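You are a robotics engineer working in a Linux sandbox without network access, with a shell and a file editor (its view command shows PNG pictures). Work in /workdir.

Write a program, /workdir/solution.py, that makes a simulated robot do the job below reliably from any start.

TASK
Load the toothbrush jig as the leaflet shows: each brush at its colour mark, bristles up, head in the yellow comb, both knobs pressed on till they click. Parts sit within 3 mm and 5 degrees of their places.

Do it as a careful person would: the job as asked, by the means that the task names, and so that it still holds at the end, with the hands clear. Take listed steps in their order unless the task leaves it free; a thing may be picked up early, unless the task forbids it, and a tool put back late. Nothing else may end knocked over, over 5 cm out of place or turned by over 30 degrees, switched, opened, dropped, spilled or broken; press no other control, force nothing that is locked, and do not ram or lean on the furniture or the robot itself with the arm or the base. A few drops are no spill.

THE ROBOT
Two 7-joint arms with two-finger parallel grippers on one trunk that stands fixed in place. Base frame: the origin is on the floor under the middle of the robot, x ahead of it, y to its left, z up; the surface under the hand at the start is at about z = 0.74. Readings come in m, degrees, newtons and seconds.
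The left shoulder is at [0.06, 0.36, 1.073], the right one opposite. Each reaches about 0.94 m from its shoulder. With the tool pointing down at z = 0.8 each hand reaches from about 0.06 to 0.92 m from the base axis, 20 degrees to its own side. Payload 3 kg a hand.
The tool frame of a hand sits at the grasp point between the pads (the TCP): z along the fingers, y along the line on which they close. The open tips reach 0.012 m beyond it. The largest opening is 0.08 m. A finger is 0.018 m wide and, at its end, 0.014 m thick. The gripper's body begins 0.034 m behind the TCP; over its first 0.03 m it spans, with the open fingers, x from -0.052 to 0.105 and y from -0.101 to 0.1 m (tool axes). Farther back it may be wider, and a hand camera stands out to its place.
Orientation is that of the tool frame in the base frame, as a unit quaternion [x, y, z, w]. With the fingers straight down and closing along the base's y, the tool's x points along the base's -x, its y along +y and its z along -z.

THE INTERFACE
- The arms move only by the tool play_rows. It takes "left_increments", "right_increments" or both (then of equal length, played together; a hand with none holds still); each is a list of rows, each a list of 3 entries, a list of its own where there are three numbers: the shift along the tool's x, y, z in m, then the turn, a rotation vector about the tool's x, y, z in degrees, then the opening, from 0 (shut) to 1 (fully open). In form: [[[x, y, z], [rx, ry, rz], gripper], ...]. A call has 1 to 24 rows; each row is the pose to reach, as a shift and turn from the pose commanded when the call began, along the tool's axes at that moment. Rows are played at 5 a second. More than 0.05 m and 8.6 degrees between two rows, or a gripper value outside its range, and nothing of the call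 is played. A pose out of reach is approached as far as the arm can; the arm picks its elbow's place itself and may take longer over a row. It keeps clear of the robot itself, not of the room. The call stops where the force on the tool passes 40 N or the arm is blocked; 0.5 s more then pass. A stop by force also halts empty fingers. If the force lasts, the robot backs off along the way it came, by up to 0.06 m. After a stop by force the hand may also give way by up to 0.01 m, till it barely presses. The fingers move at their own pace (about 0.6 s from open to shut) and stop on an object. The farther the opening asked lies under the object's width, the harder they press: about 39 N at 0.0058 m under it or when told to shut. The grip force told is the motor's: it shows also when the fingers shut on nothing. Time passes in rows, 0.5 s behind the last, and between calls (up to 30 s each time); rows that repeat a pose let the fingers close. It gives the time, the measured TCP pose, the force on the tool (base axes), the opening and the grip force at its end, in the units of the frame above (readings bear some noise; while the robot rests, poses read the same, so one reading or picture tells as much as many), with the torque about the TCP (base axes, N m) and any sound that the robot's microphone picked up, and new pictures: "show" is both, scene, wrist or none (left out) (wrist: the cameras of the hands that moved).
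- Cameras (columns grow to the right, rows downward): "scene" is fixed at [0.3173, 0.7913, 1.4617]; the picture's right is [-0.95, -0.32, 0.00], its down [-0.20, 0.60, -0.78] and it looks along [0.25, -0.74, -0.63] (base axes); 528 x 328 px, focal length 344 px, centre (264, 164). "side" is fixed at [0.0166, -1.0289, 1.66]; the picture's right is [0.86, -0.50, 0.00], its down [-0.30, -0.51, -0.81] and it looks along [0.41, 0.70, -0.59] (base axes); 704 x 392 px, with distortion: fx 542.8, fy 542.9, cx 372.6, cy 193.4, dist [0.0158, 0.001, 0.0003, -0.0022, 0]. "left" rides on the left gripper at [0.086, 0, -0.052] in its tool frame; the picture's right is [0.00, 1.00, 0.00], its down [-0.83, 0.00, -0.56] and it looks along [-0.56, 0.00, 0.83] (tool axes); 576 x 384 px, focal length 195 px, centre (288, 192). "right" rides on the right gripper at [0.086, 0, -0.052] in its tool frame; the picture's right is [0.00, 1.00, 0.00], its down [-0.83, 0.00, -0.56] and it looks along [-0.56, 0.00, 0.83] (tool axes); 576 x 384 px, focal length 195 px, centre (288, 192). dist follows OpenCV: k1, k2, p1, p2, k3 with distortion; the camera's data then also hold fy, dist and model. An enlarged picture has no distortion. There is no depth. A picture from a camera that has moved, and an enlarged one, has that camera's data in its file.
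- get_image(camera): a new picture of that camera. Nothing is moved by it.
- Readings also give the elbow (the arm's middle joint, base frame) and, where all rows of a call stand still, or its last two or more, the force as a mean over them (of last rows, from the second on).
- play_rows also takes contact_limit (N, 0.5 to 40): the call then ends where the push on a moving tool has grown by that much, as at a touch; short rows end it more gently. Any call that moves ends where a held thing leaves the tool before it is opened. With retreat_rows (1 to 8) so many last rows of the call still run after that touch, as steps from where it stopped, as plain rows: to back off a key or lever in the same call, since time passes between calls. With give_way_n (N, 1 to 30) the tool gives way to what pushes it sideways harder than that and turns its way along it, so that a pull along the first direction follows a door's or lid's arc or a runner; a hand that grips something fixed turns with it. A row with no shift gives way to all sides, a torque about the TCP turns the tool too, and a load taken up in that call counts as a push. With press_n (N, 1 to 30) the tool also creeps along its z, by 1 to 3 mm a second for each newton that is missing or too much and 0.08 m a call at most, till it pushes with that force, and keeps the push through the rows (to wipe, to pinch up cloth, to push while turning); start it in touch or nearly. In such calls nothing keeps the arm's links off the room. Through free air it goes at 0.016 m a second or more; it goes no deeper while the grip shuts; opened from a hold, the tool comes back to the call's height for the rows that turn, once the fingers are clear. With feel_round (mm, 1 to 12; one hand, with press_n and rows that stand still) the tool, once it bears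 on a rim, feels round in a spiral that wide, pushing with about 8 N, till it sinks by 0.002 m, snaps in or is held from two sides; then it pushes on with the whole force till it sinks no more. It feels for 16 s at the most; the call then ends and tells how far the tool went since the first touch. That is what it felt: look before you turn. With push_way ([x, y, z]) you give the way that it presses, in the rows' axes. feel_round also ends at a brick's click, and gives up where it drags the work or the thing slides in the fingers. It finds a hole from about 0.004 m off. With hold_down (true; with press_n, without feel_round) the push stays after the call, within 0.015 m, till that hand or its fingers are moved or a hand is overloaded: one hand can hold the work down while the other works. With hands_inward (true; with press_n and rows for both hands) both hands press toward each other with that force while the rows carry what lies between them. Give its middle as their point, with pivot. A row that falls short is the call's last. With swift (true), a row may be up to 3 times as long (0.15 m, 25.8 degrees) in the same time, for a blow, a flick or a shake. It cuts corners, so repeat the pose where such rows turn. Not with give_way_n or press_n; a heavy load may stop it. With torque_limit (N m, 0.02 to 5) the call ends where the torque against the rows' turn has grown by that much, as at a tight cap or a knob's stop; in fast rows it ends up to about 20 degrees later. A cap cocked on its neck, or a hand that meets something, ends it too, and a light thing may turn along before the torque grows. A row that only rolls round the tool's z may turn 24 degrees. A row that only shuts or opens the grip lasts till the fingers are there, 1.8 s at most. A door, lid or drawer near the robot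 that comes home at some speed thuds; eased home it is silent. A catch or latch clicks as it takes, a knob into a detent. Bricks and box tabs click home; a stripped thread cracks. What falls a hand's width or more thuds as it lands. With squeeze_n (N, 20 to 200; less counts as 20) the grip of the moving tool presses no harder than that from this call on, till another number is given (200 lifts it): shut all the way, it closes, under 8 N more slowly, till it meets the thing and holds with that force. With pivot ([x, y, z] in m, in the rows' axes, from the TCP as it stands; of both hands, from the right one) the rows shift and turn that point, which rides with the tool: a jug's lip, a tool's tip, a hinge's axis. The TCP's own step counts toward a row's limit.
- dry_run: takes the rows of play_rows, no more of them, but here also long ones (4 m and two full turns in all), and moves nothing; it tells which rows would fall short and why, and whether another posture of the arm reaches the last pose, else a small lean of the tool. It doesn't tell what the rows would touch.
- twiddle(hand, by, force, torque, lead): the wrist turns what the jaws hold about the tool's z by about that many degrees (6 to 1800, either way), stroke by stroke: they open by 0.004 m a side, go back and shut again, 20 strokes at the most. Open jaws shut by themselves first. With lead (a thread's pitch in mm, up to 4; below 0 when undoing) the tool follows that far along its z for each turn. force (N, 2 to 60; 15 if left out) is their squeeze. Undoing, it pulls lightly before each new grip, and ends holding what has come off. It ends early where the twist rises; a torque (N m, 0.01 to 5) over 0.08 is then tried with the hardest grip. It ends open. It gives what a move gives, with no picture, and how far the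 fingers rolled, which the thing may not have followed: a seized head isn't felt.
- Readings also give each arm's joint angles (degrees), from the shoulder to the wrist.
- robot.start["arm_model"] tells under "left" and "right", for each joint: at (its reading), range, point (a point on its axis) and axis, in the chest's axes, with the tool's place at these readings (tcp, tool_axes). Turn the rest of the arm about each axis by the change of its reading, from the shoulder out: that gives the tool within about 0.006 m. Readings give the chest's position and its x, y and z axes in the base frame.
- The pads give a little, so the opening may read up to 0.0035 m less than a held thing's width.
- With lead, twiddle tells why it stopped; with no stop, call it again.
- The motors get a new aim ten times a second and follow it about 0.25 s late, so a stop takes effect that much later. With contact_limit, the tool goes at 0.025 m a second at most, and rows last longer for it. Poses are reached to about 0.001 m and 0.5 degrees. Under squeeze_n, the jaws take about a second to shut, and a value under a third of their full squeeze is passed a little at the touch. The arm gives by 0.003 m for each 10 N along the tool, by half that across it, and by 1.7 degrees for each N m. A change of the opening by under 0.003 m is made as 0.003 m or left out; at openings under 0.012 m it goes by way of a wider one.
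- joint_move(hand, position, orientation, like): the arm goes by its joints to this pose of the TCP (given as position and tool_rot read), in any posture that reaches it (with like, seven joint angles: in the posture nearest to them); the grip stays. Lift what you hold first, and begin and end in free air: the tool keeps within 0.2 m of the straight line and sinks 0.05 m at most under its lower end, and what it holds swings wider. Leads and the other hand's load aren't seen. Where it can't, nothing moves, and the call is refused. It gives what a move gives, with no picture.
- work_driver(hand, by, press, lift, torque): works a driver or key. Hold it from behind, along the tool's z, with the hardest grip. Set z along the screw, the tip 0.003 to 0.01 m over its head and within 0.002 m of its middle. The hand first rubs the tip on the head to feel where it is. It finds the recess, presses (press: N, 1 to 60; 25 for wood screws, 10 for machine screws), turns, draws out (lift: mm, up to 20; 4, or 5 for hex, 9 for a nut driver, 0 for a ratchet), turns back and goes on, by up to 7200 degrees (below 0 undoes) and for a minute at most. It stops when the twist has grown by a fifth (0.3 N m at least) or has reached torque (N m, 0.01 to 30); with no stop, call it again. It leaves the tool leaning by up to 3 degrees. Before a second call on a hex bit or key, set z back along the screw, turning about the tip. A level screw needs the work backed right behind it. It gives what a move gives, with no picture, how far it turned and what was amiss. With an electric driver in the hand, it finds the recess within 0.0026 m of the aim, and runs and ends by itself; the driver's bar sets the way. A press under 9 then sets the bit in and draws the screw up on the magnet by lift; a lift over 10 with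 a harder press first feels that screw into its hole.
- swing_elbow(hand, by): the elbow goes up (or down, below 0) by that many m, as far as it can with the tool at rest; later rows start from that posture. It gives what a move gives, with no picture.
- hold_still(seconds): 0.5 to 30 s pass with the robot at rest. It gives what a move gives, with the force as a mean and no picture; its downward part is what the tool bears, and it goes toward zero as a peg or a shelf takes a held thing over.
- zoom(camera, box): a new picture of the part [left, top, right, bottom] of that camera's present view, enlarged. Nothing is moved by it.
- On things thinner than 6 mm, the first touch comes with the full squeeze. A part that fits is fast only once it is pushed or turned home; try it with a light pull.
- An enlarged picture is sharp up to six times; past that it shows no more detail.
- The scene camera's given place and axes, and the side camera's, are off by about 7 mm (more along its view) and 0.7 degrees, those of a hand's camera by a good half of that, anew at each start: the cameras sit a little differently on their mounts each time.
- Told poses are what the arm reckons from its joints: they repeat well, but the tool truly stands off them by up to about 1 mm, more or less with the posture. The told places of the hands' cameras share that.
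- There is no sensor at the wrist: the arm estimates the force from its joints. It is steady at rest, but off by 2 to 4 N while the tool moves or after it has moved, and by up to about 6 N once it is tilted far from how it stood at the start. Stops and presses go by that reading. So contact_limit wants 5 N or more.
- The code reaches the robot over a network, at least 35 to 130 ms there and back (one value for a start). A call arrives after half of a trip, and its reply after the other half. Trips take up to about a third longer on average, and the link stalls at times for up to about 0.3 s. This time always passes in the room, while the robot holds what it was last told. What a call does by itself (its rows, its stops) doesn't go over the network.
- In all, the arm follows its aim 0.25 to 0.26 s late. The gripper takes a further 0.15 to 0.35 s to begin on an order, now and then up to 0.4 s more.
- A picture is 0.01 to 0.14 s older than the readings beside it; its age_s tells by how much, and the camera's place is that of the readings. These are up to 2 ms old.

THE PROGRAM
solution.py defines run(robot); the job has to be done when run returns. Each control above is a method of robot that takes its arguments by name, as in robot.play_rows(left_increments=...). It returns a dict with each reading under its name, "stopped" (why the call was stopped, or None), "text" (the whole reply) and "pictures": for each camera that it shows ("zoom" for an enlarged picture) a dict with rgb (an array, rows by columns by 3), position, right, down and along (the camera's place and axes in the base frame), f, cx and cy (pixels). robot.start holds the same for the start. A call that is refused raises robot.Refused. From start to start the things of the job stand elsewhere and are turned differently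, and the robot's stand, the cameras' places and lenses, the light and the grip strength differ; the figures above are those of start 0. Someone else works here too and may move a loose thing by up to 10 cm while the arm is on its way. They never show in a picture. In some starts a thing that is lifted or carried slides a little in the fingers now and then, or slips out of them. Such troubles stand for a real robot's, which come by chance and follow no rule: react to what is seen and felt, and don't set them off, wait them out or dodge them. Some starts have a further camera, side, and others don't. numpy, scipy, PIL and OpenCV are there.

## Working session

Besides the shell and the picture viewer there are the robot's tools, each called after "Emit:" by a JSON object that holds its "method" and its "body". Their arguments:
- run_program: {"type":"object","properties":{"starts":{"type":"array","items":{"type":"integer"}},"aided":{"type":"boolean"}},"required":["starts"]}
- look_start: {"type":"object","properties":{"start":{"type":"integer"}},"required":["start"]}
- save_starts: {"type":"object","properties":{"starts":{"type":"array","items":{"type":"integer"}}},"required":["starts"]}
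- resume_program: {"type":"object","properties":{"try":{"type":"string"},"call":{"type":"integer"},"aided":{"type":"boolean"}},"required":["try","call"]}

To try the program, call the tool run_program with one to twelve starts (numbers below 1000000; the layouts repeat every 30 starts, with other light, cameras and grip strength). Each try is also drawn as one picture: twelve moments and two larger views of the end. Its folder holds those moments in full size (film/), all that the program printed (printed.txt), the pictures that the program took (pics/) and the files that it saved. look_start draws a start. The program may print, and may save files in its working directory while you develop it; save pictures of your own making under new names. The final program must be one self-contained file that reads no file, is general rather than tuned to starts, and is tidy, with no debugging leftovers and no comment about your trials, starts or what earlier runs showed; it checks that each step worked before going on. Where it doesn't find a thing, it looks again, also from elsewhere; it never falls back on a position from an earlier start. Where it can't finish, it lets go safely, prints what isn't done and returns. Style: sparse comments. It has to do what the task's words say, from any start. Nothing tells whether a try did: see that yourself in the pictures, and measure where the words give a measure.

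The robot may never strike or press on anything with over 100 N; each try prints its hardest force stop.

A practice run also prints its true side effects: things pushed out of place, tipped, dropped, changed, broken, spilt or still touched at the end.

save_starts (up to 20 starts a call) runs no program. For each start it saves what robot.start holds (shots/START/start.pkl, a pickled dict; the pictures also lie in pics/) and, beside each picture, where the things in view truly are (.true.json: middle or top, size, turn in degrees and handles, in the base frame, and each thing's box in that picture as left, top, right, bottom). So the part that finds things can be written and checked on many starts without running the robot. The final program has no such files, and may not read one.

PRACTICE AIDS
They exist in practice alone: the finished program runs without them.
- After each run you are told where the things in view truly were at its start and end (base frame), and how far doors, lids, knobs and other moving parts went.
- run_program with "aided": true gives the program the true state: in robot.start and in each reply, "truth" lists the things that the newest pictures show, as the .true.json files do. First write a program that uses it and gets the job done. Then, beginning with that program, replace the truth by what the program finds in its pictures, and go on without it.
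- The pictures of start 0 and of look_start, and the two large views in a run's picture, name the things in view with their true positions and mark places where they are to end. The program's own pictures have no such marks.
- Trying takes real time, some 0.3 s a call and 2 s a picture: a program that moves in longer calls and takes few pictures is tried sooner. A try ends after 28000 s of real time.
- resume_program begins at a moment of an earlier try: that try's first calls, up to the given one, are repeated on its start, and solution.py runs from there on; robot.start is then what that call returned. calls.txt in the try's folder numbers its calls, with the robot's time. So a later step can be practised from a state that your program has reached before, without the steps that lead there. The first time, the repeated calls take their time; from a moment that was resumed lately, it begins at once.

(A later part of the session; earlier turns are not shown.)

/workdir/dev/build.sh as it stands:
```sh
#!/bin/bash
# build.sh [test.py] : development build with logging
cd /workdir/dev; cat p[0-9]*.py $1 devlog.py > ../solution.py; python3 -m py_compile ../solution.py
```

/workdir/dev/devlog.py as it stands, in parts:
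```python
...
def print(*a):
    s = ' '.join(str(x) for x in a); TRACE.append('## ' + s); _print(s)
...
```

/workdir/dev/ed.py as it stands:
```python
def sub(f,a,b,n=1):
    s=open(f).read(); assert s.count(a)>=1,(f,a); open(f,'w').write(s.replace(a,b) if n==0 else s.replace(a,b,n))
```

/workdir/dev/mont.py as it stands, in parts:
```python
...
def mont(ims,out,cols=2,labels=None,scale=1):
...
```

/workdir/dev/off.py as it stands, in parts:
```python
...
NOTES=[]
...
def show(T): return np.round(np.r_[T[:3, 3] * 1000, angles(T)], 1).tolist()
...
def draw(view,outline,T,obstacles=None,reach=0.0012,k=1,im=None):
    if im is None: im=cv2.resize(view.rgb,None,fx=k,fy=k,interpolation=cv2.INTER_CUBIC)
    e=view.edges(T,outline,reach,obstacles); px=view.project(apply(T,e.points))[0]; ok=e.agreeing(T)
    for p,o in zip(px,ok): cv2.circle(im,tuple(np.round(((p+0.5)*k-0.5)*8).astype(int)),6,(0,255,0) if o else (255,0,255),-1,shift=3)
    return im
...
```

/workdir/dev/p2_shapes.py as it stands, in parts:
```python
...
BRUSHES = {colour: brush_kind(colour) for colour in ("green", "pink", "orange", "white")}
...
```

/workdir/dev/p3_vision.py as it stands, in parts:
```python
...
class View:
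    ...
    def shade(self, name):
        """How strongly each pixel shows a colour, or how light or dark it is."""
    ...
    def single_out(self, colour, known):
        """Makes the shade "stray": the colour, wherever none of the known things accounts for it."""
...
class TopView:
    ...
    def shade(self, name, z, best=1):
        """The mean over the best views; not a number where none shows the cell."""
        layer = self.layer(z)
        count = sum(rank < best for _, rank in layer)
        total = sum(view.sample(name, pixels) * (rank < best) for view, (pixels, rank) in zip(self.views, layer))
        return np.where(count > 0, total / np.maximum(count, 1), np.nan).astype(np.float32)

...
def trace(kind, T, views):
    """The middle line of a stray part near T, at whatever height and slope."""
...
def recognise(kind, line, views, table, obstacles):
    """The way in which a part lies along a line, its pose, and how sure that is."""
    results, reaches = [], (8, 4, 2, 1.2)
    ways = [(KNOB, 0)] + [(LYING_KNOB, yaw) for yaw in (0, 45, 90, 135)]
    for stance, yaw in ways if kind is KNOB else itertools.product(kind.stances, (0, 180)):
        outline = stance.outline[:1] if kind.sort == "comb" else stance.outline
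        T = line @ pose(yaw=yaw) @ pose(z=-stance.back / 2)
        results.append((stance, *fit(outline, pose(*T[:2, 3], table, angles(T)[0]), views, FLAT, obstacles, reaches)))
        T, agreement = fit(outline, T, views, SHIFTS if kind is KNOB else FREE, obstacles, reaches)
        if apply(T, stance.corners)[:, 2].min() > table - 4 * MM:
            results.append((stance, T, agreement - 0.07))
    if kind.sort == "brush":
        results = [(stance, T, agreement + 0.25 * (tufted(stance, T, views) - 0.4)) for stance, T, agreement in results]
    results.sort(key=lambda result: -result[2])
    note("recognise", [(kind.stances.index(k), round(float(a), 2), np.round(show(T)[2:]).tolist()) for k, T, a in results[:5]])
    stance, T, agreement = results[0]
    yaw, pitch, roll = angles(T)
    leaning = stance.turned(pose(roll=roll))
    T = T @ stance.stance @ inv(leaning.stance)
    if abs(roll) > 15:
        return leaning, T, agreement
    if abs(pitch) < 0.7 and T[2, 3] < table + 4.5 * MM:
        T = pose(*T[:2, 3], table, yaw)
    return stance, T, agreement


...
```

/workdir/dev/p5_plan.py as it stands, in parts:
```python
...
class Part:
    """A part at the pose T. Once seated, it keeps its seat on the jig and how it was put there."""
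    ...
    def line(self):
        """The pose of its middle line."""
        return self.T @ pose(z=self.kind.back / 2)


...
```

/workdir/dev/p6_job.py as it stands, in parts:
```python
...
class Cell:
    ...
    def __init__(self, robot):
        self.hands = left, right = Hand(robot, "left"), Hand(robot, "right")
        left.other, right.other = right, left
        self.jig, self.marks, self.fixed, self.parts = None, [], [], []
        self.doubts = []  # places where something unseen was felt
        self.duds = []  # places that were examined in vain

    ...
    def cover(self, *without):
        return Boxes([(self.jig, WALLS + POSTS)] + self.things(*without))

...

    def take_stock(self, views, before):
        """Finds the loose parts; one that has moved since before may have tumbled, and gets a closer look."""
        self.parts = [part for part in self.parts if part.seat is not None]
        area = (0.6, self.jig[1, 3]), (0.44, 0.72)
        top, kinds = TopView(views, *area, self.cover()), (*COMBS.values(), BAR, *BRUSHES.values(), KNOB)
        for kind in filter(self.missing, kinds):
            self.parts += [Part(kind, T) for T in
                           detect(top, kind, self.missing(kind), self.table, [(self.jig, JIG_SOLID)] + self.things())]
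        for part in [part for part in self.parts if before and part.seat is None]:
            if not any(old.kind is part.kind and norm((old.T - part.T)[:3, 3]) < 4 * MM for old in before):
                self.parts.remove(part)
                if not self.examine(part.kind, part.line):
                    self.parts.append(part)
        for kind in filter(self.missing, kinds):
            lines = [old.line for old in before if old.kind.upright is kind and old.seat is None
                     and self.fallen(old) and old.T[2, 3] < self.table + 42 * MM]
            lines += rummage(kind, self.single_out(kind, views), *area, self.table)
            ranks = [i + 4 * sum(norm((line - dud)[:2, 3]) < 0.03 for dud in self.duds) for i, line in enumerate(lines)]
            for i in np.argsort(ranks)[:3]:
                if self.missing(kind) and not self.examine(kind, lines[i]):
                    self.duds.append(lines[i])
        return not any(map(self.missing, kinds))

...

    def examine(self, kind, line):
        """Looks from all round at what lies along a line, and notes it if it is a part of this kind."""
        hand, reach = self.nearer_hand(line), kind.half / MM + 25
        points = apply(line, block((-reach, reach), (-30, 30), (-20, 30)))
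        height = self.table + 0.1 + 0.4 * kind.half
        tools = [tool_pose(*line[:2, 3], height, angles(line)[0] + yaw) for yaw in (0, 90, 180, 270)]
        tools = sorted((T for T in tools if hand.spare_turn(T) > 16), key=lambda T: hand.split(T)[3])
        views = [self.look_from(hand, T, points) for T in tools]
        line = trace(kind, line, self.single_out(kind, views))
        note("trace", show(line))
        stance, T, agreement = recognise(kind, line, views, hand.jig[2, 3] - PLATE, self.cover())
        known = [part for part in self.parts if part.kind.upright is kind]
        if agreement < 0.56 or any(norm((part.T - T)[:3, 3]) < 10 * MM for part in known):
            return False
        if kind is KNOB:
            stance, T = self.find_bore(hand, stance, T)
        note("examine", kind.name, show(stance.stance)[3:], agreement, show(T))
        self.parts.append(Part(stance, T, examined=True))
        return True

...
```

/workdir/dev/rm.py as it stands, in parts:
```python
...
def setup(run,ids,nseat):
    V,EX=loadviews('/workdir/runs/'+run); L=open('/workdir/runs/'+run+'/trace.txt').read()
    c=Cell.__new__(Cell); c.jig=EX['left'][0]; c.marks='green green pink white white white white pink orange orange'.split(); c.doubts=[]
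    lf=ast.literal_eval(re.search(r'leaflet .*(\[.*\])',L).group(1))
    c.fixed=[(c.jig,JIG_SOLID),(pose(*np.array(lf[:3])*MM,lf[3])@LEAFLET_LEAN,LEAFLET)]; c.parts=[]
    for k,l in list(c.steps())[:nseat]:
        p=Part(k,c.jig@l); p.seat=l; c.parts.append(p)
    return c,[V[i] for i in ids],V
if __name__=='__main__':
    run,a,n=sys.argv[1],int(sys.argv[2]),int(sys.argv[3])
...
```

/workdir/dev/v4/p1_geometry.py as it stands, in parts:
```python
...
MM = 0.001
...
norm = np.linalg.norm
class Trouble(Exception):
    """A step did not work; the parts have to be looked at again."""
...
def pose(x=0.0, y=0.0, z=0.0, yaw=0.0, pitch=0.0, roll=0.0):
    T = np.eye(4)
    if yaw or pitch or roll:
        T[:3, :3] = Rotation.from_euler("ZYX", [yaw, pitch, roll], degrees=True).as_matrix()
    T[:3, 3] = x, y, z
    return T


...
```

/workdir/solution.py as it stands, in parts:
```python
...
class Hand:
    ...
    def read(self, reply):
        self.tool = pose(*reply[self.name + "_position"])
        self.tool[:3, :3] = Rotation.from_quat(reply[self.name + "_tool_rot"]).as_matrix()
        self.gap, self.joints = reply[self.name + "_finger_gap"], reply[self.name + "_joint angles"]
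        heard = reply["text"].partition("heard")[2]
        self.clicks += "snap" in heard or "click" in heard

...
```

```bash
cd /workdir/runs; grep -nE "^#" 039_start79/trace.txt | sed 's/, /,/g' | cut -c1-170 | grep -B6 "not where it was" | grep -vE "unwind|knob|red bar|orange|pink" | head -16;  grep -nE "^#" 039_start80/trace.txt | sed 's/, /,/g' | cut -c1-230 | sed -n '/DROP white/,$p' | grep -E "DROP|rummage|trace|recog" | head -14; cd ../dev; cat vv.py; sed -n 638,642p ../runs/039_start79/trace.txt | grep -o " v[0-9]* " | tr '\n' ' '
```

```text
766:#  check white brush 0.74 [-0.3,0.62,0.0,-0.27,-0.0,0.0]
772:#  check white brush 0.94 [-0.04,1.19,0.0,-0.33,-0.0,0.0]
774:#  check white brush 0.96 [-0.56,0.14,0.0,0.26,-0.0,0.0]
775:#  direct white brush right 0 0 0 0.025
777:#  sight white brush 0.12 [591.87,155.86,740.11,74.3,-0.0,0.0] [10.78,-5.65,0.0,0.47,-0.0,0.0]
778:## Looking again: the white brush is not where it was.
--
819:#  check white brush 0.73 [-0.14,0.37,0.0,-0.3,-0.0,0.0]
826:#  check white brush 0.95 [0.03,1.28,0.0,-0.28,-0.0,0.0]
828:#  check white brush 0.94 [-0.65,0.02,0.0,0.28,-0.0,0.0]
829:#  direct white brush right 0 0 0 0.025
831:#  sight white brush 0.12 [591.83,154.38,740.11,74.39,-0.0,0.0] [9.24,-6.03,0.0,0.47,-0.0,0.0]
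832:## Looking again: the white brush is not where it was.
--
874:#  check white brush 0.75 [-0.16,0.51,0.0,-0.3,-0.0,0.0]
882:#  check white brush 0.95 [0.16,1.16,0.0,-0.34,-0.0,0.0]
581:#  DROP white brush [697.82,-160.94,811.02,-17.49,0.21,-0.15]
606:#  rummage [(0.79,[770.0,-164.15,748.18,166.0]),(0.78,[906.0,45.85,748.18,86.0]),(0.78,[178.0,199.85,748.18,88.0]),(0.79,[882.0,57.85,775.18,86.0]),(0.71,[652.0,-202.15,748.18,46.0]),(0.7,[614.0,-140.15,748.18,170.0]),(0.7,[75
612:#  trace [711.8,-171.7,771.7,167.47,20.4,0.26]
613:#  recognise [(2,0.28,[740.0,166.0,-0.0,0.0]),(1,0.23,[740.0,-16.0,-0.0,0.0]),(3,0.21,[740.0,165.0,-0.0,0.0]),(2,0.2,[740.0,-14.0,-0.0,0.0]),(3,0.2,[740.0,-14.0,-0.0,0.0])]
622:#  trace [915.24,45.75,730.71,87.49,0.84,0.01]
623:#  recognise [(1,0.2,[740.0,-90.0,-0.0,0.0]),(0,0.19,[740.0,-91.0,-0.0,0.0]),(3,0.18,[740.0,-93.0,-0.0,0.0]),(2,0.18,[740.0,83.0,-0.0,0.0]),(1,0.17,[740.0,82.0,-0.0,0.0])]
631:#  trace [203.94,276.83,708.44,84.53,28.59,-0.88]
632:#  recognise [(2,0.08,[740.0,-96.0,-0.0,0.0]),(1,0.08,[740.0,-98.0,-0.0,0.0]),(3,0.06,[740.0,-98.0,-0.0,0.0]),(0,0.06,[740.0,-98.0,-0.0,0.0]),(1,0.05,[740.0,87.0,-0.0,0.0])]
650:#  rummage [(0.79,[770.0,-164.15,748.18,166.0]),(0.71,[652.0,-202.15,748.18,46.0]),(0.7,[614.0,-140.15,748.18,170.0]),(0.7,[752.0,-200.15,748.18,140.0]),(0.69,[176.0,231.85,748.18,88.0]),(0.71,[772.0,-186.15,775.18,162.0]),(0.
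659:#  trace [673.15,-166.83,726.04,50.2,10.25,0.38]
660:#  recognise [(2,-0.02,[740.0,49.0,-0.0,0.0]),(3,-0.03,[740.0,51.0,-0.0,0.0]),(3,-0.03,[740.0,-132.0,-0.0,0.0]),(1,-0.03,[740.0,50.0,-0.0,0.0]),(1,-0.04,[740.0,-132.0,-0.0,0.0])]
665:#  trace [680.59,-160.87,771.63,166.9,-0.52,0.01]
666:#  recognise [(1,0.53,[771.0,-13.0,-2.0,-6.0]),(3,0.45,[768.0,-13.0,-0.0,4.0]),(2,0.36,[771.0,-13.0,-4.0,-4.0]),(3,0.33,[769.0,166.0,1.0,-1.0]),(1,0.29,[740.0,-11.0,-0.0,0.0])]
671:#  trace [715.39,-173.41,779.62,162.68,21.01,4.26]
from off import *
V,EX=loadviews('/workdir/runs/'+sys.argv[1])
ids=list(map(int,sys.argv[2:]))
mont([V[i].rgb for i in ids],'/workdir/pics/v.png',3 if len(ids)>4 else 2,[f'v{i} t{V[i].t}' for i in ids])
 v160   v161   v162  
```

```bash
cd /workdir/dev; grep -n "trace\|recognise" ../runs/039_start80/trace.txt | sed -n '1,3p'; sed -n 607,612p ../runs/039_start80/trace.txt | grep -o " v[0-9]* " | tr '\n' ' '; sed -n 660,665p ../runs/039_start80/trace.txt | grep -o " v[0-9]* " | tr '\n' ' '; python3 vv.py 039_start79 160 161 162; cp ../pics/v.png ../pics/v79.png
```

```text
128:#  trace [472.91, -52.3, 754.9, 91.2, -0.69, 0.08]
129:#  recognise [(1, 0.8, [740.0, -89.0, -0.0, 0.0]), (1, 0.75, [742.0, -89.0, -0.0, 2.0]), (1, 0.62, [740.0, 91.0, -0.0, 0.0]), (1, 0.55, [742.0, 91.0, 0.0, -1.0]), (0, 0.41, [748.0, 91.0, -0.0, -16.0])]
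172:#  trace [420.24, -68.67, 754.42, 83.46, -0.55, 0.0]
 v151   v152   v153   v153   v171   v171   v172   v173  
```

View /workdir/pics/v79.png

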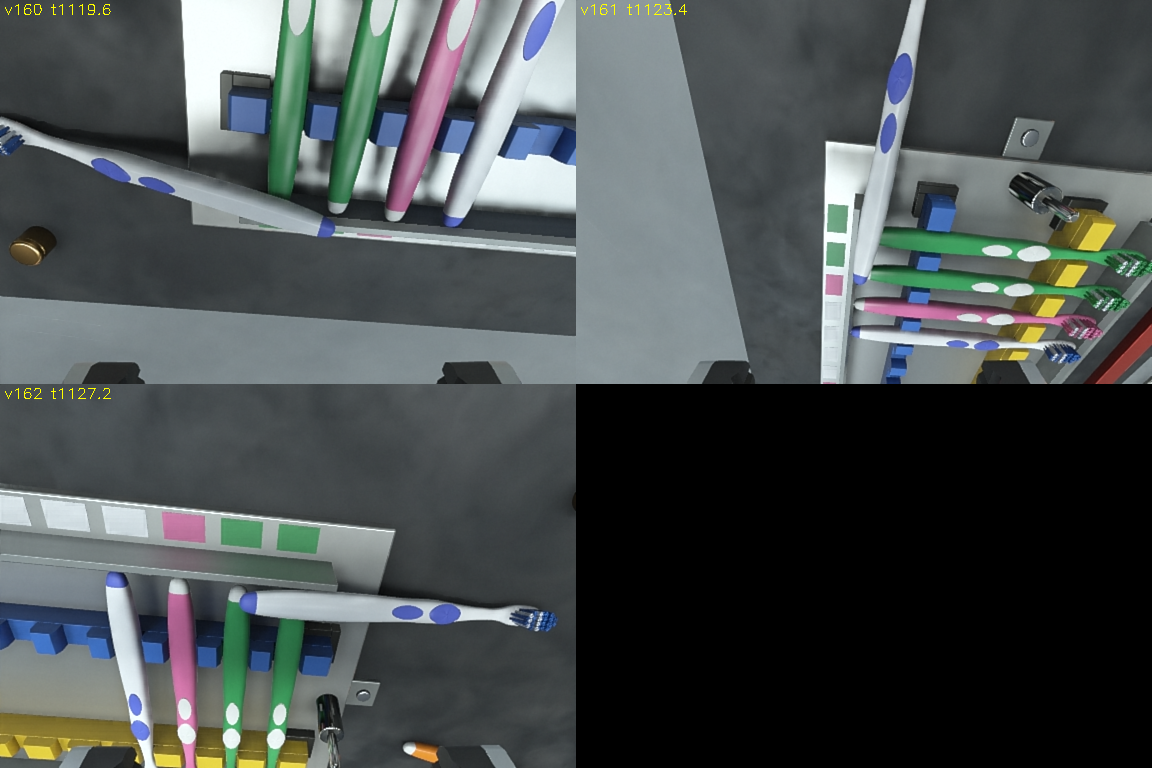

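```bash
cd /workdir/dev; cat off.py | head -30; cat > rq.py <<'E'
from rm import *
def test(run,ids,nseat,line,extra=()):
    c,vs,V=setup(run,ids,nseat); k=BRUSHES['white']
    L=pose(*np.array(line[:3])*MM,*line[3:])
    L2=trace(k,L,c.single_out(k,vs)); print('trace',show(L2))
    st,T,a=recognise(k,L2,vs,c.table,c.cover()); print(NOTES[-1]); print(a,show(T))
    return c,vs,st,T
if __name__=='__main__':
    test('039_start79',(160,161,162),6,(584,152.45,747.9,70))
    c,vs,st,T=test('039_start80',(151,152,153),8,(770,-164,748,166))
    c,vs,st,T=test('039_start80',(171,172,173),8,(614,-140,748,170))
    mont([draw(v,st.outline,T,c.cover(),k=1) for v in vs]+[np.repeat((v.shade('stray')*255).astype(np.uint8)[...,None],3,2) for v in vs],'/workdir/pics/v.png',3,['']*6)
E
sed -i 's/> table - 4 \* MM:/> table - 8 * MM:/' p3_vision.py; ./build.sh; python3 rq.py
```

```text
"""offline helpers"""
import sys,glob,pickle,types,time,json
sys.path.insert(0,'/workdir/dev'); sys.path.insert(0,'/workdir')
from mont import mont
src=''.join(open(f).read() for f in sorted(glob.glob('/workdir/dev/p[0-9]*.py')))
exec(compile(src,'/tmp/all.py','exec'),globals()); open('/tmp/all.py','w').write(src)
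np.set_printoptions(precision=3,suppress=True,linewidth=170)
NOTES=[]
def note(*a): NOTES.append(' '.join(str(x) for x in a))
def show(T): return np.round(np.r_[T[:3, 3] * 1000, angles(T)], 1).tolist()
def fake(mount=None,gains=None):
    return types.SimpleNamespace(mount=np.eye(4) if mount is None else mount,gains=np.ones(3,np.float32) if gains is None else gains,doubt=0.004,tool=np.eye(4),gap=0.08)
def mkview(l,hand):
    T=np.eye(4); T[:3,:3]=Rotation.from_quat(l['q']).as_matrix(); T[:3,3]=l['p']
    hand.tool=T; hand.gap=l['gap']; v=View(l['pic'],hand); v.tag=l.get('tag'); return v
def draw(view,outline,T,obstacles=None,reach=0.0012,k=1,im=None):
    if im is None: im=cv2.resize(view.rgb,None,fx=k,fy=k,interpolation=cv2.INTER_CUBIC)
    e=view.edges(T,outline,reach,obstacles); px=view.project(apply(T,e.points))[0]; ok=e.agreeing(T)
    for p,o in zip(px,ok): cv2.circle(im,tuple(np.round(((p+0.5)*k-0.5)*8).astype(int)),6,(0,255,0) if o else (255,0,255),-1,shift=3)
    return im
def loadviews(run):
    L,EX=pickle.load(open(run+'/views.pkl','rb')); out=[]
    for l in L:
        h=fake(l['mount'],l['gains']); h.tool=l['tool']; h.gap=l['gap']; h.name=l['arm']; h.camera=l.get('camera',inv(l['tool'])@camera_pose(l['pic'])); h.doubt=0.0015
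        if l['arm'] in EX: h.mount=EX[l['arm']][1]
        v=View(dict(l['pic'],rgb=cv2.imdecode(l['png'],1)),h); v.tag=l['tag']; v.t=l['t']; out.append(v)
    return out,EX
from stats import things
def truthkind(t):
    return {'handle comb':COMBS['blue'],'neck comb':COMBS['yellow'],'keeper bar':BAR,'push knob':KNOB}.get(t['name'])
trace [599.2, 154.9, 764.4, 84.0, 18.0, 2.2]
recognise [(0, 0.85, [759.0, 84.0, 14.0, -16.0]), (1, 0.63, [757.0, 84.0, 14.0, 6.0]), (2, 0.62, [757.0, 84.0, 14.0, 9.0]), (3, 0.4, [740.0, 86.0, -0.0, 0.0]), (1, 0.29, [760.0, -94.0, -16.0, -4.0])]
0.8524910173736275 [599.8, 144.8, 757.5, 84.4, 13.6, -0.0]
trace [715.8, -172.7, 773.2, 166.3, 19.8, 0.1]
recognise [(2, 0.23, [763.0, 166.0, 18.0, 2.0]), (1, 0.22, [740.0, -16.0, -0.0, 0.0]), (2, 0.21, [740.0, 165.0, -0.0, 0.0]), (3, 0.2, [740.0, -14.0, -0.0, 0.0]), (2, 0.19, [740.0, -15.0, -0.0, 0.0])]
0.22892277067506706 [714.4, -172.4, 763.1, 165.6, 18.1, 0.0]
trace [680.6, -160.8, 772.3, 167.3, 0.1, -0.0]
recognise [(1, 0.5, [771.0, -13.0, -2.0, -6.0]), (3, 0.44, [768.0, -13.0, -0.0, 4.0]), (2, 0.44, [771.0, -13.0, -4.0, -3.0]), (3, 0.34, [769.0, 165.0, 2.0, -1.0]), (1, 0.27, [740.0, -12.0, -0.0, 0.0])]
0.501018275272286 [689.8, -163.7, 770.5, -13.1, -2.1, 0.0]
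```

View /workdir/pics/v.png

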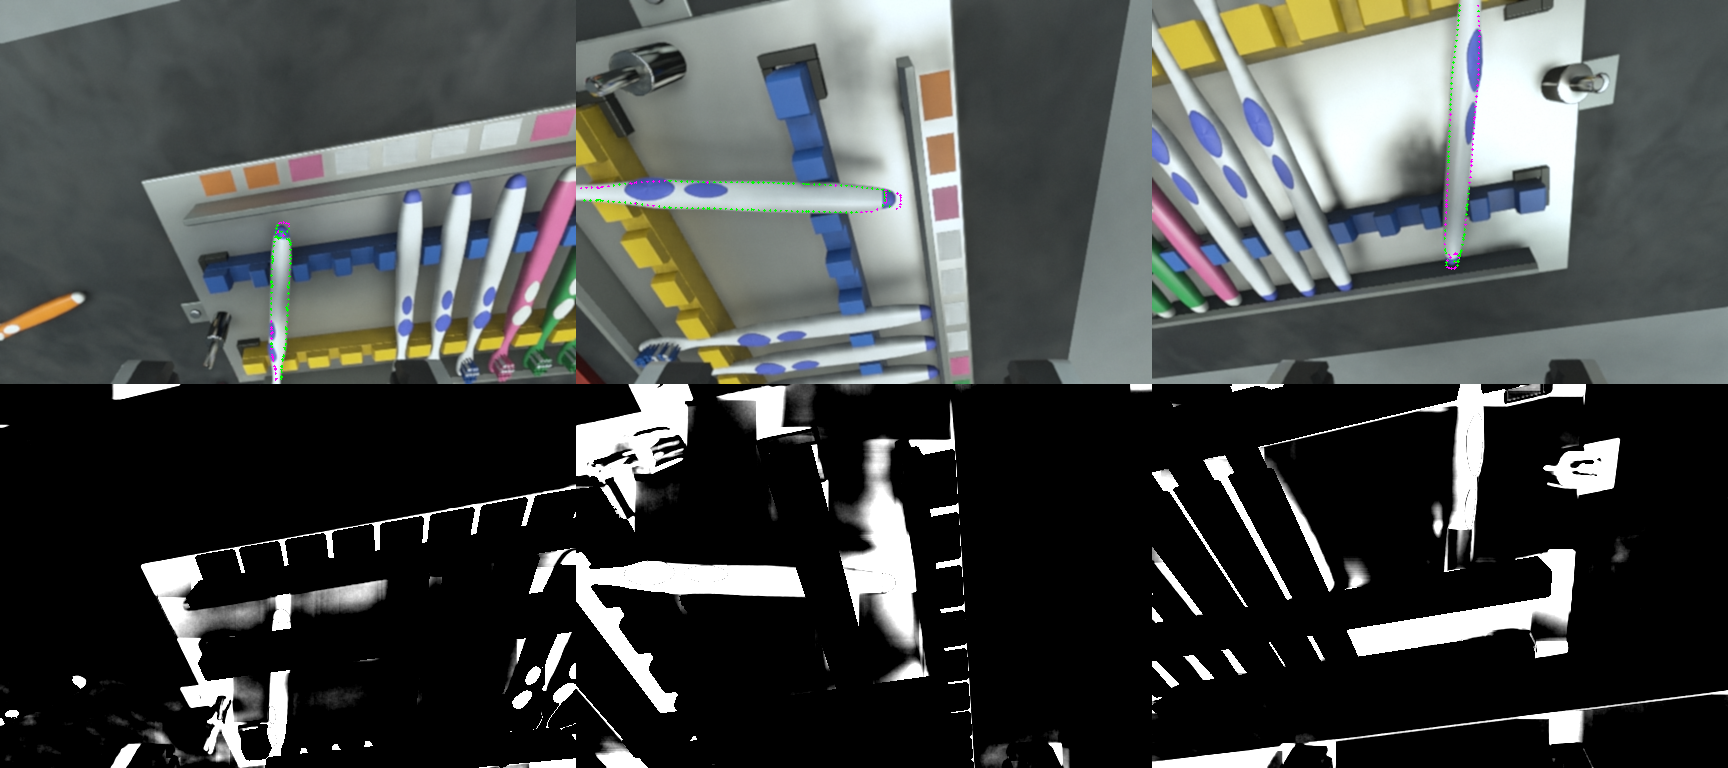

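```bash
cd /workdir/dev; python3 - <<'E'
from ed import sub
J='p6_job.py'
sub(J,'''    def examine(self, kind, line):''','''    def examine(self, kind, line, looks=2):''')
sub(J,'''        known = [part for part in self.parts if part.kind.upright is kind]
''','''        if 0.3 < agreement < 0.56 and looks > 1:
            return self.examine(kind, Part(stance, T).line, looks - 1)
        known = [part for part in self.parts if part.kind.upright is kind]
''')
sub(J,'''                if not self.examine(part.kind, part.line):
''','''                if not self.examine(part.kind, part.line) and not self.failures(part.line):
''')
sub(J,'''            ranks = [i + 4 * sum(norm((line - dud)[:2, 3]) < 0.03 for dud in self.duds) for i, line in enumerate(lines)]
            for i in np.argsort(ranks)[:3]:
''','''            for i in np.argsort([i + 4 * self.failures(line) for i, line in enumerate(lines)])[:3]:
''')
sub(J,'''    def take_stock(self, views, before):''','''    def failures(self, line):
        return sum(norm((line - dud)[:2, 3]) < 0.03 for dud in self.duds)

    def take_stock(self, views, before):''')
sub(J,'''            self.parts.remove(part)
            raise Trouble(f"the {part.kind.name} is not where it was")''','''            self.parts.remove(part)
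            self.duds.append(part.line)
            raise Trouble(f"the {part.kind.name} is not where it was")''')
sub(J,'''# places that were examined in vain''','''# places that were looked at in vain''')
E
cd ../runs;  grep -nE "^#" 039_start81/trace.txt | sed 's/, /,/g' | cut -c1-200 | sed -n '/DROP white/,$p' | grep -E "DROP|Looking|examine|recog|trace" | awk '/trace/{t=$3;next} /recog/{print t, substr($3,1,62); next} {print}' | head -64
```

```text
387:#  DROP white brush [613.74,14.4,811.72,-43.69,0.06,-0.15]
390:## Looking again: the white brush slipped out of the fingers.
[603.8,67.19,749.74,90.82,1.73,0.01] [(1,0.27,[741.0,-89.0,-0.0,0.0]),(2,0.25,[741.0,-89.0,-0.0,0.0
[701.36,-23.31,745.17,-1.11,3.14,-0.64] [(3,0.29,[739.0,-179.0,-0.0,0.0]),(1,0.25,[739.0,-180.0,-0.0,0
[889.27,8.98,775.64,84.54,7.99,-0.52] [(1,0.22,[758.0,-93.0,-6.0,3.0]),(2,0.17,[758.0,-96.0,-7.0,1.0
[600.21,62.8,747.31,89.39,-1.39,0.3] [(3,0.16,[739.0,-89.0,-0.0,0.0]),(2,0.15,[739.0,-90.0,-0.0,0.0
[604.93,71.45,752.22,91.35,3.34,0.1] [(1,0.33,[741.0,-89.0,-0.0,0.0]),(2,0.26,[741.0,-88.0,-0.0,0.0
[623.4,-22.12,754.93,157.35,36.78,-0.88] [(2,0.19,[739.0,-20.0,-0.0,0.0]),(1,0.18,[739.0,155.0,-0.0,0.0
532:## Looking again: no white brush is in sight.
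[604.52,68.03,751.04,93.24,2.85,0.13] [(1,0.25,[741.0,-88.0,-0.0,0.0]),(2,0.23,[741.0,-88.0,-0.0,0.0
[699.87,-25.28,745.39,-0.42,0.73,-0.17] [(3,0.27,[739.0,-179.0,-0.0,0.0]),(1,0.23,[739.0,-179.0,-0.0,0
[597.99,55.78,743.96,90.61,-1.38,0.29] [(2,0.13,[739.0,-88.0,-0.0,0.0]),(3,0.12,[739.0,-89.0,-0.0,0.0
[660.03,-34.27,766.72,165.75,14.74,3.39] [(3,0.07,[761.0,173.0,13.0,4.0]),(2,0.07,[760.0,171.0,14.0,5.0
[605.07,70.3,751.62,92.49,3.77,0.15] [(1,0.27,[741.0,-89.0,-0.0,0.0]),(0,0.25,[741.0,-88.0,-0.0,0.0
[621.09,-23.97,755.99,160.08,28.9,-0.5] [(1,0.25,[739.0,157.0,-0.0,0.0]),(2,0.21,[739.0,-22.0,-0.0,0.0
661:## Looking again: no white brush is in sight.
[890.27,10.45,774.47,84.05,8.64,-0.6] [(1,0.2,[758.0,-93.0,-5.0,3.0]),(2,0.18,[759.0,-97.0,-9.0,1.0]
[914.45,24.89,732.46,92.29,-1.75,-0.04] [(3,0.23,[739.0,92.0,-0.0,0.0]),(3,0.22,[739.0,-89.0,-0.0,0.0]
[700.72,-24.49,745.65,-0.13,2.55,-0.5] [(3,0.28,[739.0,-179.0,-0.0,0.0]),(1,0.25,[739.0,-179.0,-0.0,0
[598.58,56.9,743.77,90.44,-0.87,0.18] [(2,0.14,[739.0,-90.0,-0.0,0.0]),(1,0.12,[739.0,91.0,-0.0,0.0]
[686.23,-13.37,798.88,86.76,-43.68,6.14] [(3,0.06,[739.0,-92.0,-0.0,0.0]),(2,0.04,[799.0,90.0,-42.0,5.0
[638.21,-25.01,751.96,152.49,31.21,3.5] [(1,0.16,[739.0,-26.0,-0.0,0.0]),(3,0.13,[739.0,-24.0,-0.0,0.0
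785:## Looking again: no white brush is in sight.
[930.77,275.14,752.31,92.94,54.53,2.55] [(2,0.23,[741.0,-90.0,-0.0,0.0]),(1,0.18,[741.0,93.0,-0.0,0.0]
[604.21,68.21,749.21,91.08,2.63,0.02] [(1,0.24,[741.0,-89.0,-0.0,0.0]),(2,0.21,[741.0,-89.0,-0.0,0.0
[700.56,-25.55,746.81,0.6,2.46,-0.46] [(3,0.29,[739.0,-179.0,-0.0,0.0]),(1,0.25,[739.0,-179.0,-0.0,0
[638.36,-22.77,746.84,164.38,-1.47,-0.06] [(2,0.16,[739.0,-19.0,-0.0,0.0]),(3,0.14,[739.0,-17.0,-0.0,0.0
[652.21,50.81,763.74,85.87,10.63,-0.2] [(2,0.27,[739.0,93.0,-0.0,0.0]),(2,0.25,[758.0,92.0,10.0,2.0])
[598.62,57.32,743.51,90.66,-1.23,0.25] [(2,0.15,[739.0,-90.0,-0.0,0.0]),(3,0.12,[739.0,-90.0,-0.0,0.0
905:## Looking again: no white brush is in sight.
[666.95,-22.96,750.4,-178.31,-3.61,-0.18] [(3,0.2,[739.0,-3.0,-0.0,0.0]),(2,0.2,[744.0,-1.0,1.0,2.0]),(2
[604.96,67.39,751.58,93.03,2.04,0.09] [(1,0.23,[741.0,-88.0,-0.0,0.0]),(0,0.22,[741.0,-88.0,-0.0,0.0
[890.36,12.46,774.08,83.99,8.97,-0.63] [(1,0.22,[758.0,-93.0,-5.0,3.0]),(1,0.19,[775.0,86.0,6.0,-9.0]
[681.46,-43.24,755.28,71.29,64.01,-19.48] [(0,0.0,[739.0,-115.0,-0.0,0.0]),(2,-0.0,[739.0,-116.0,-0.0,0.
[636.18,-24.1,750.87,161.26,1.88,-0.01] [(2,0.14,[739.0,-21.0,-0.0,0.0]),(3,0.11,[739.0,-22.0,-0.0,0.0
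[817.02,902.25,755.64,84.53,11.55,-0.96] [(3,0.01,[741.0,-90.0,-0.0,0.0]),(1,0.0,[741.0,90.0,-0.0,0.0])
1021:## Looking again: no white brush is in sight.
[639.66,-15.59,785.65,133.7,-12.1,-0.18] [(2,0.44,[773.0,-50.0,3.0,5.0]),(1,0.38,[769.0,-48.0,8.0,3.0])
[699.23,-23.49,744.72,178.38,-0.94,-0.12] [(3,0.23,[739.0,-179.0,-0.0,0.0]),(3,0.2,[739.0,-2.0,-0.0,0.0]
[926.85,308.52,680.21,87.27,6.62,-0.16] [(2,0.15,[741.0,-91.0,-0.0,0.0]),(1,0.15,[741.0,91.0,-0.0,0.0]
[642.05,-16.59,777.68,133.36,-14.71,-0.18] [(2,0.38,[773.0,-51.0,3.0,3.0]),(1,0.38,[768.0,-47.0,9.0,4.0])
[700.65,-22.52,747.39,178.8,-2.4,-0.31] [(3,0.22,[739.0,-179.0,-0.0,0.0]),(1,0.21,[739.0,-180.0,-0.0,0
[700.52,322.26,747.17,-0.15,1.95,-0.0] [(3,0.22,[741.0,179.0,-0.0,0.0]),(2,0.2,[741.0,180.0,-0.0,0.0]
1135:## Looking again: no white brush is in sight.
[652.85,51.4,764.75,87.28,10.23,-0.06] [(2,0.26,[739.0,93.0,-0.0,0.0]),(2,0.2,[757.0,91.0,9.0,1.0]),(
[701.23,-22.54,746.03,-0.77,2.18,-0.44] [(3,0.26,[739.0,-179.0,-0.0,0.0]),(1,0.25,[742.0,-179.0,-0.0,0
[1170.44,98.36,801.98,170.6,-7.82,0.51] [(2,0.04,[741.0,-9.0,-0.0,0.0]),(1,0.04,[741.0,-8.0,-0.0,0.0])
[693.42,-24.42,752.11,-176.98,-11.48,-0.71] [(3,0.25,[739.0,-3.0,-0.0,0.0]),(2,0.21,[739.0,-178.0,-0.0,0.0
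[598.77,59.68,744.43,90.61,-1.11,0.23] [(2,0.13,[739.0,-90.0,-0.0,0.0]),(3,0.12,[739.0,-90.0,-0.0,0.0
[635.64,-26.07,753.81,157.98,4.56,-0.16] [(3,0.15,[739.0,-24.0,-0.0,0.0]),(2,0.14,[739.0,-22.0,-0.0,0.0
1261:## Looking again: no white brush is in sight.
[623.62,-19.46,748.36,150.78,41.57,-0.46] [(0,0.13,[739.0,-32.0,-0.0,0.0]),(3,0.12,[739.0,-30.0,-0.0,0.0
[701.56,-23.14,745.63,179.07,-3.04,-0.4] [(3,0.21,[739.0,-179.0,-0.0,0.0]),(1,0.21,[739.0,-179.0,-0.0,0
[888.74,8.45,776.1,84.52,8.3,-0.54] [(1,0.2,[758.0,-93.0,-5.0,3.0]),(1,0.18,[775.0,87.0,6.0,-9.0])
[604.63,70.17,751.36,92.14,3.59,0.13] [(1,0.25,[741.0,-89.0,-0.0,0.0]),(0,0.23,[741.0,-89.0,-0.0,0.0
[700.2,-24.63,743.97,0.16,3.06,-0.59] [(3,0.3,[739.0,-179.0,-0.0,0.0]),(1,0.24,[739.0,-179.0,-0.0,0.
[696.17,-24.82,750.89,-178.93,-5.82,-0.26] [(3,0.25,[739.0,-178.0,-0.0,0.0]),(3,0.23,[739.0,-3.0,-0.0,0.0
1361:## Looking again: no white brush is in sight.
[629.39,-2.19,783.71,131.25,-7.55,0.05] [(3,0.59,[771.0,-50.0,4.0,1.0]),(0,0.56,[776.0,-50.0,1.0,2.0])
1390:#  examine white brush [-0.0,-2.5,180.0] 0.5896 [624.15,5.81,770.78,-49.71,3.91,0.0]
[500.25,109.41,749.1,88.76,2.88,-0.03] [(0,0.93,[741.0,-91.0,-0.0,0.0]),(0,0.9,[742.0,-91.0,-1.0,1.0]
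1418:#  examine white brush [0.0,-0.0,0.0] 0.9322 [500.06,109.51,740.8,-90.85,0.0,0.0]
1472:#  DROP pink brush [718.27,22.39,811.64,25.77,0.14,-0.09]
1475:## Looking again: the pink brush slipped out of the fingers.
```

```bash
cd /workdir/dev; python3 final.py; ./build.sh t_fail.py; python3 -c "import ast;ast.parse(open('../solution.py').read())"
```

```text
never read: ['_', '__init__', 'run']
1718 lines; long: []
[]
```

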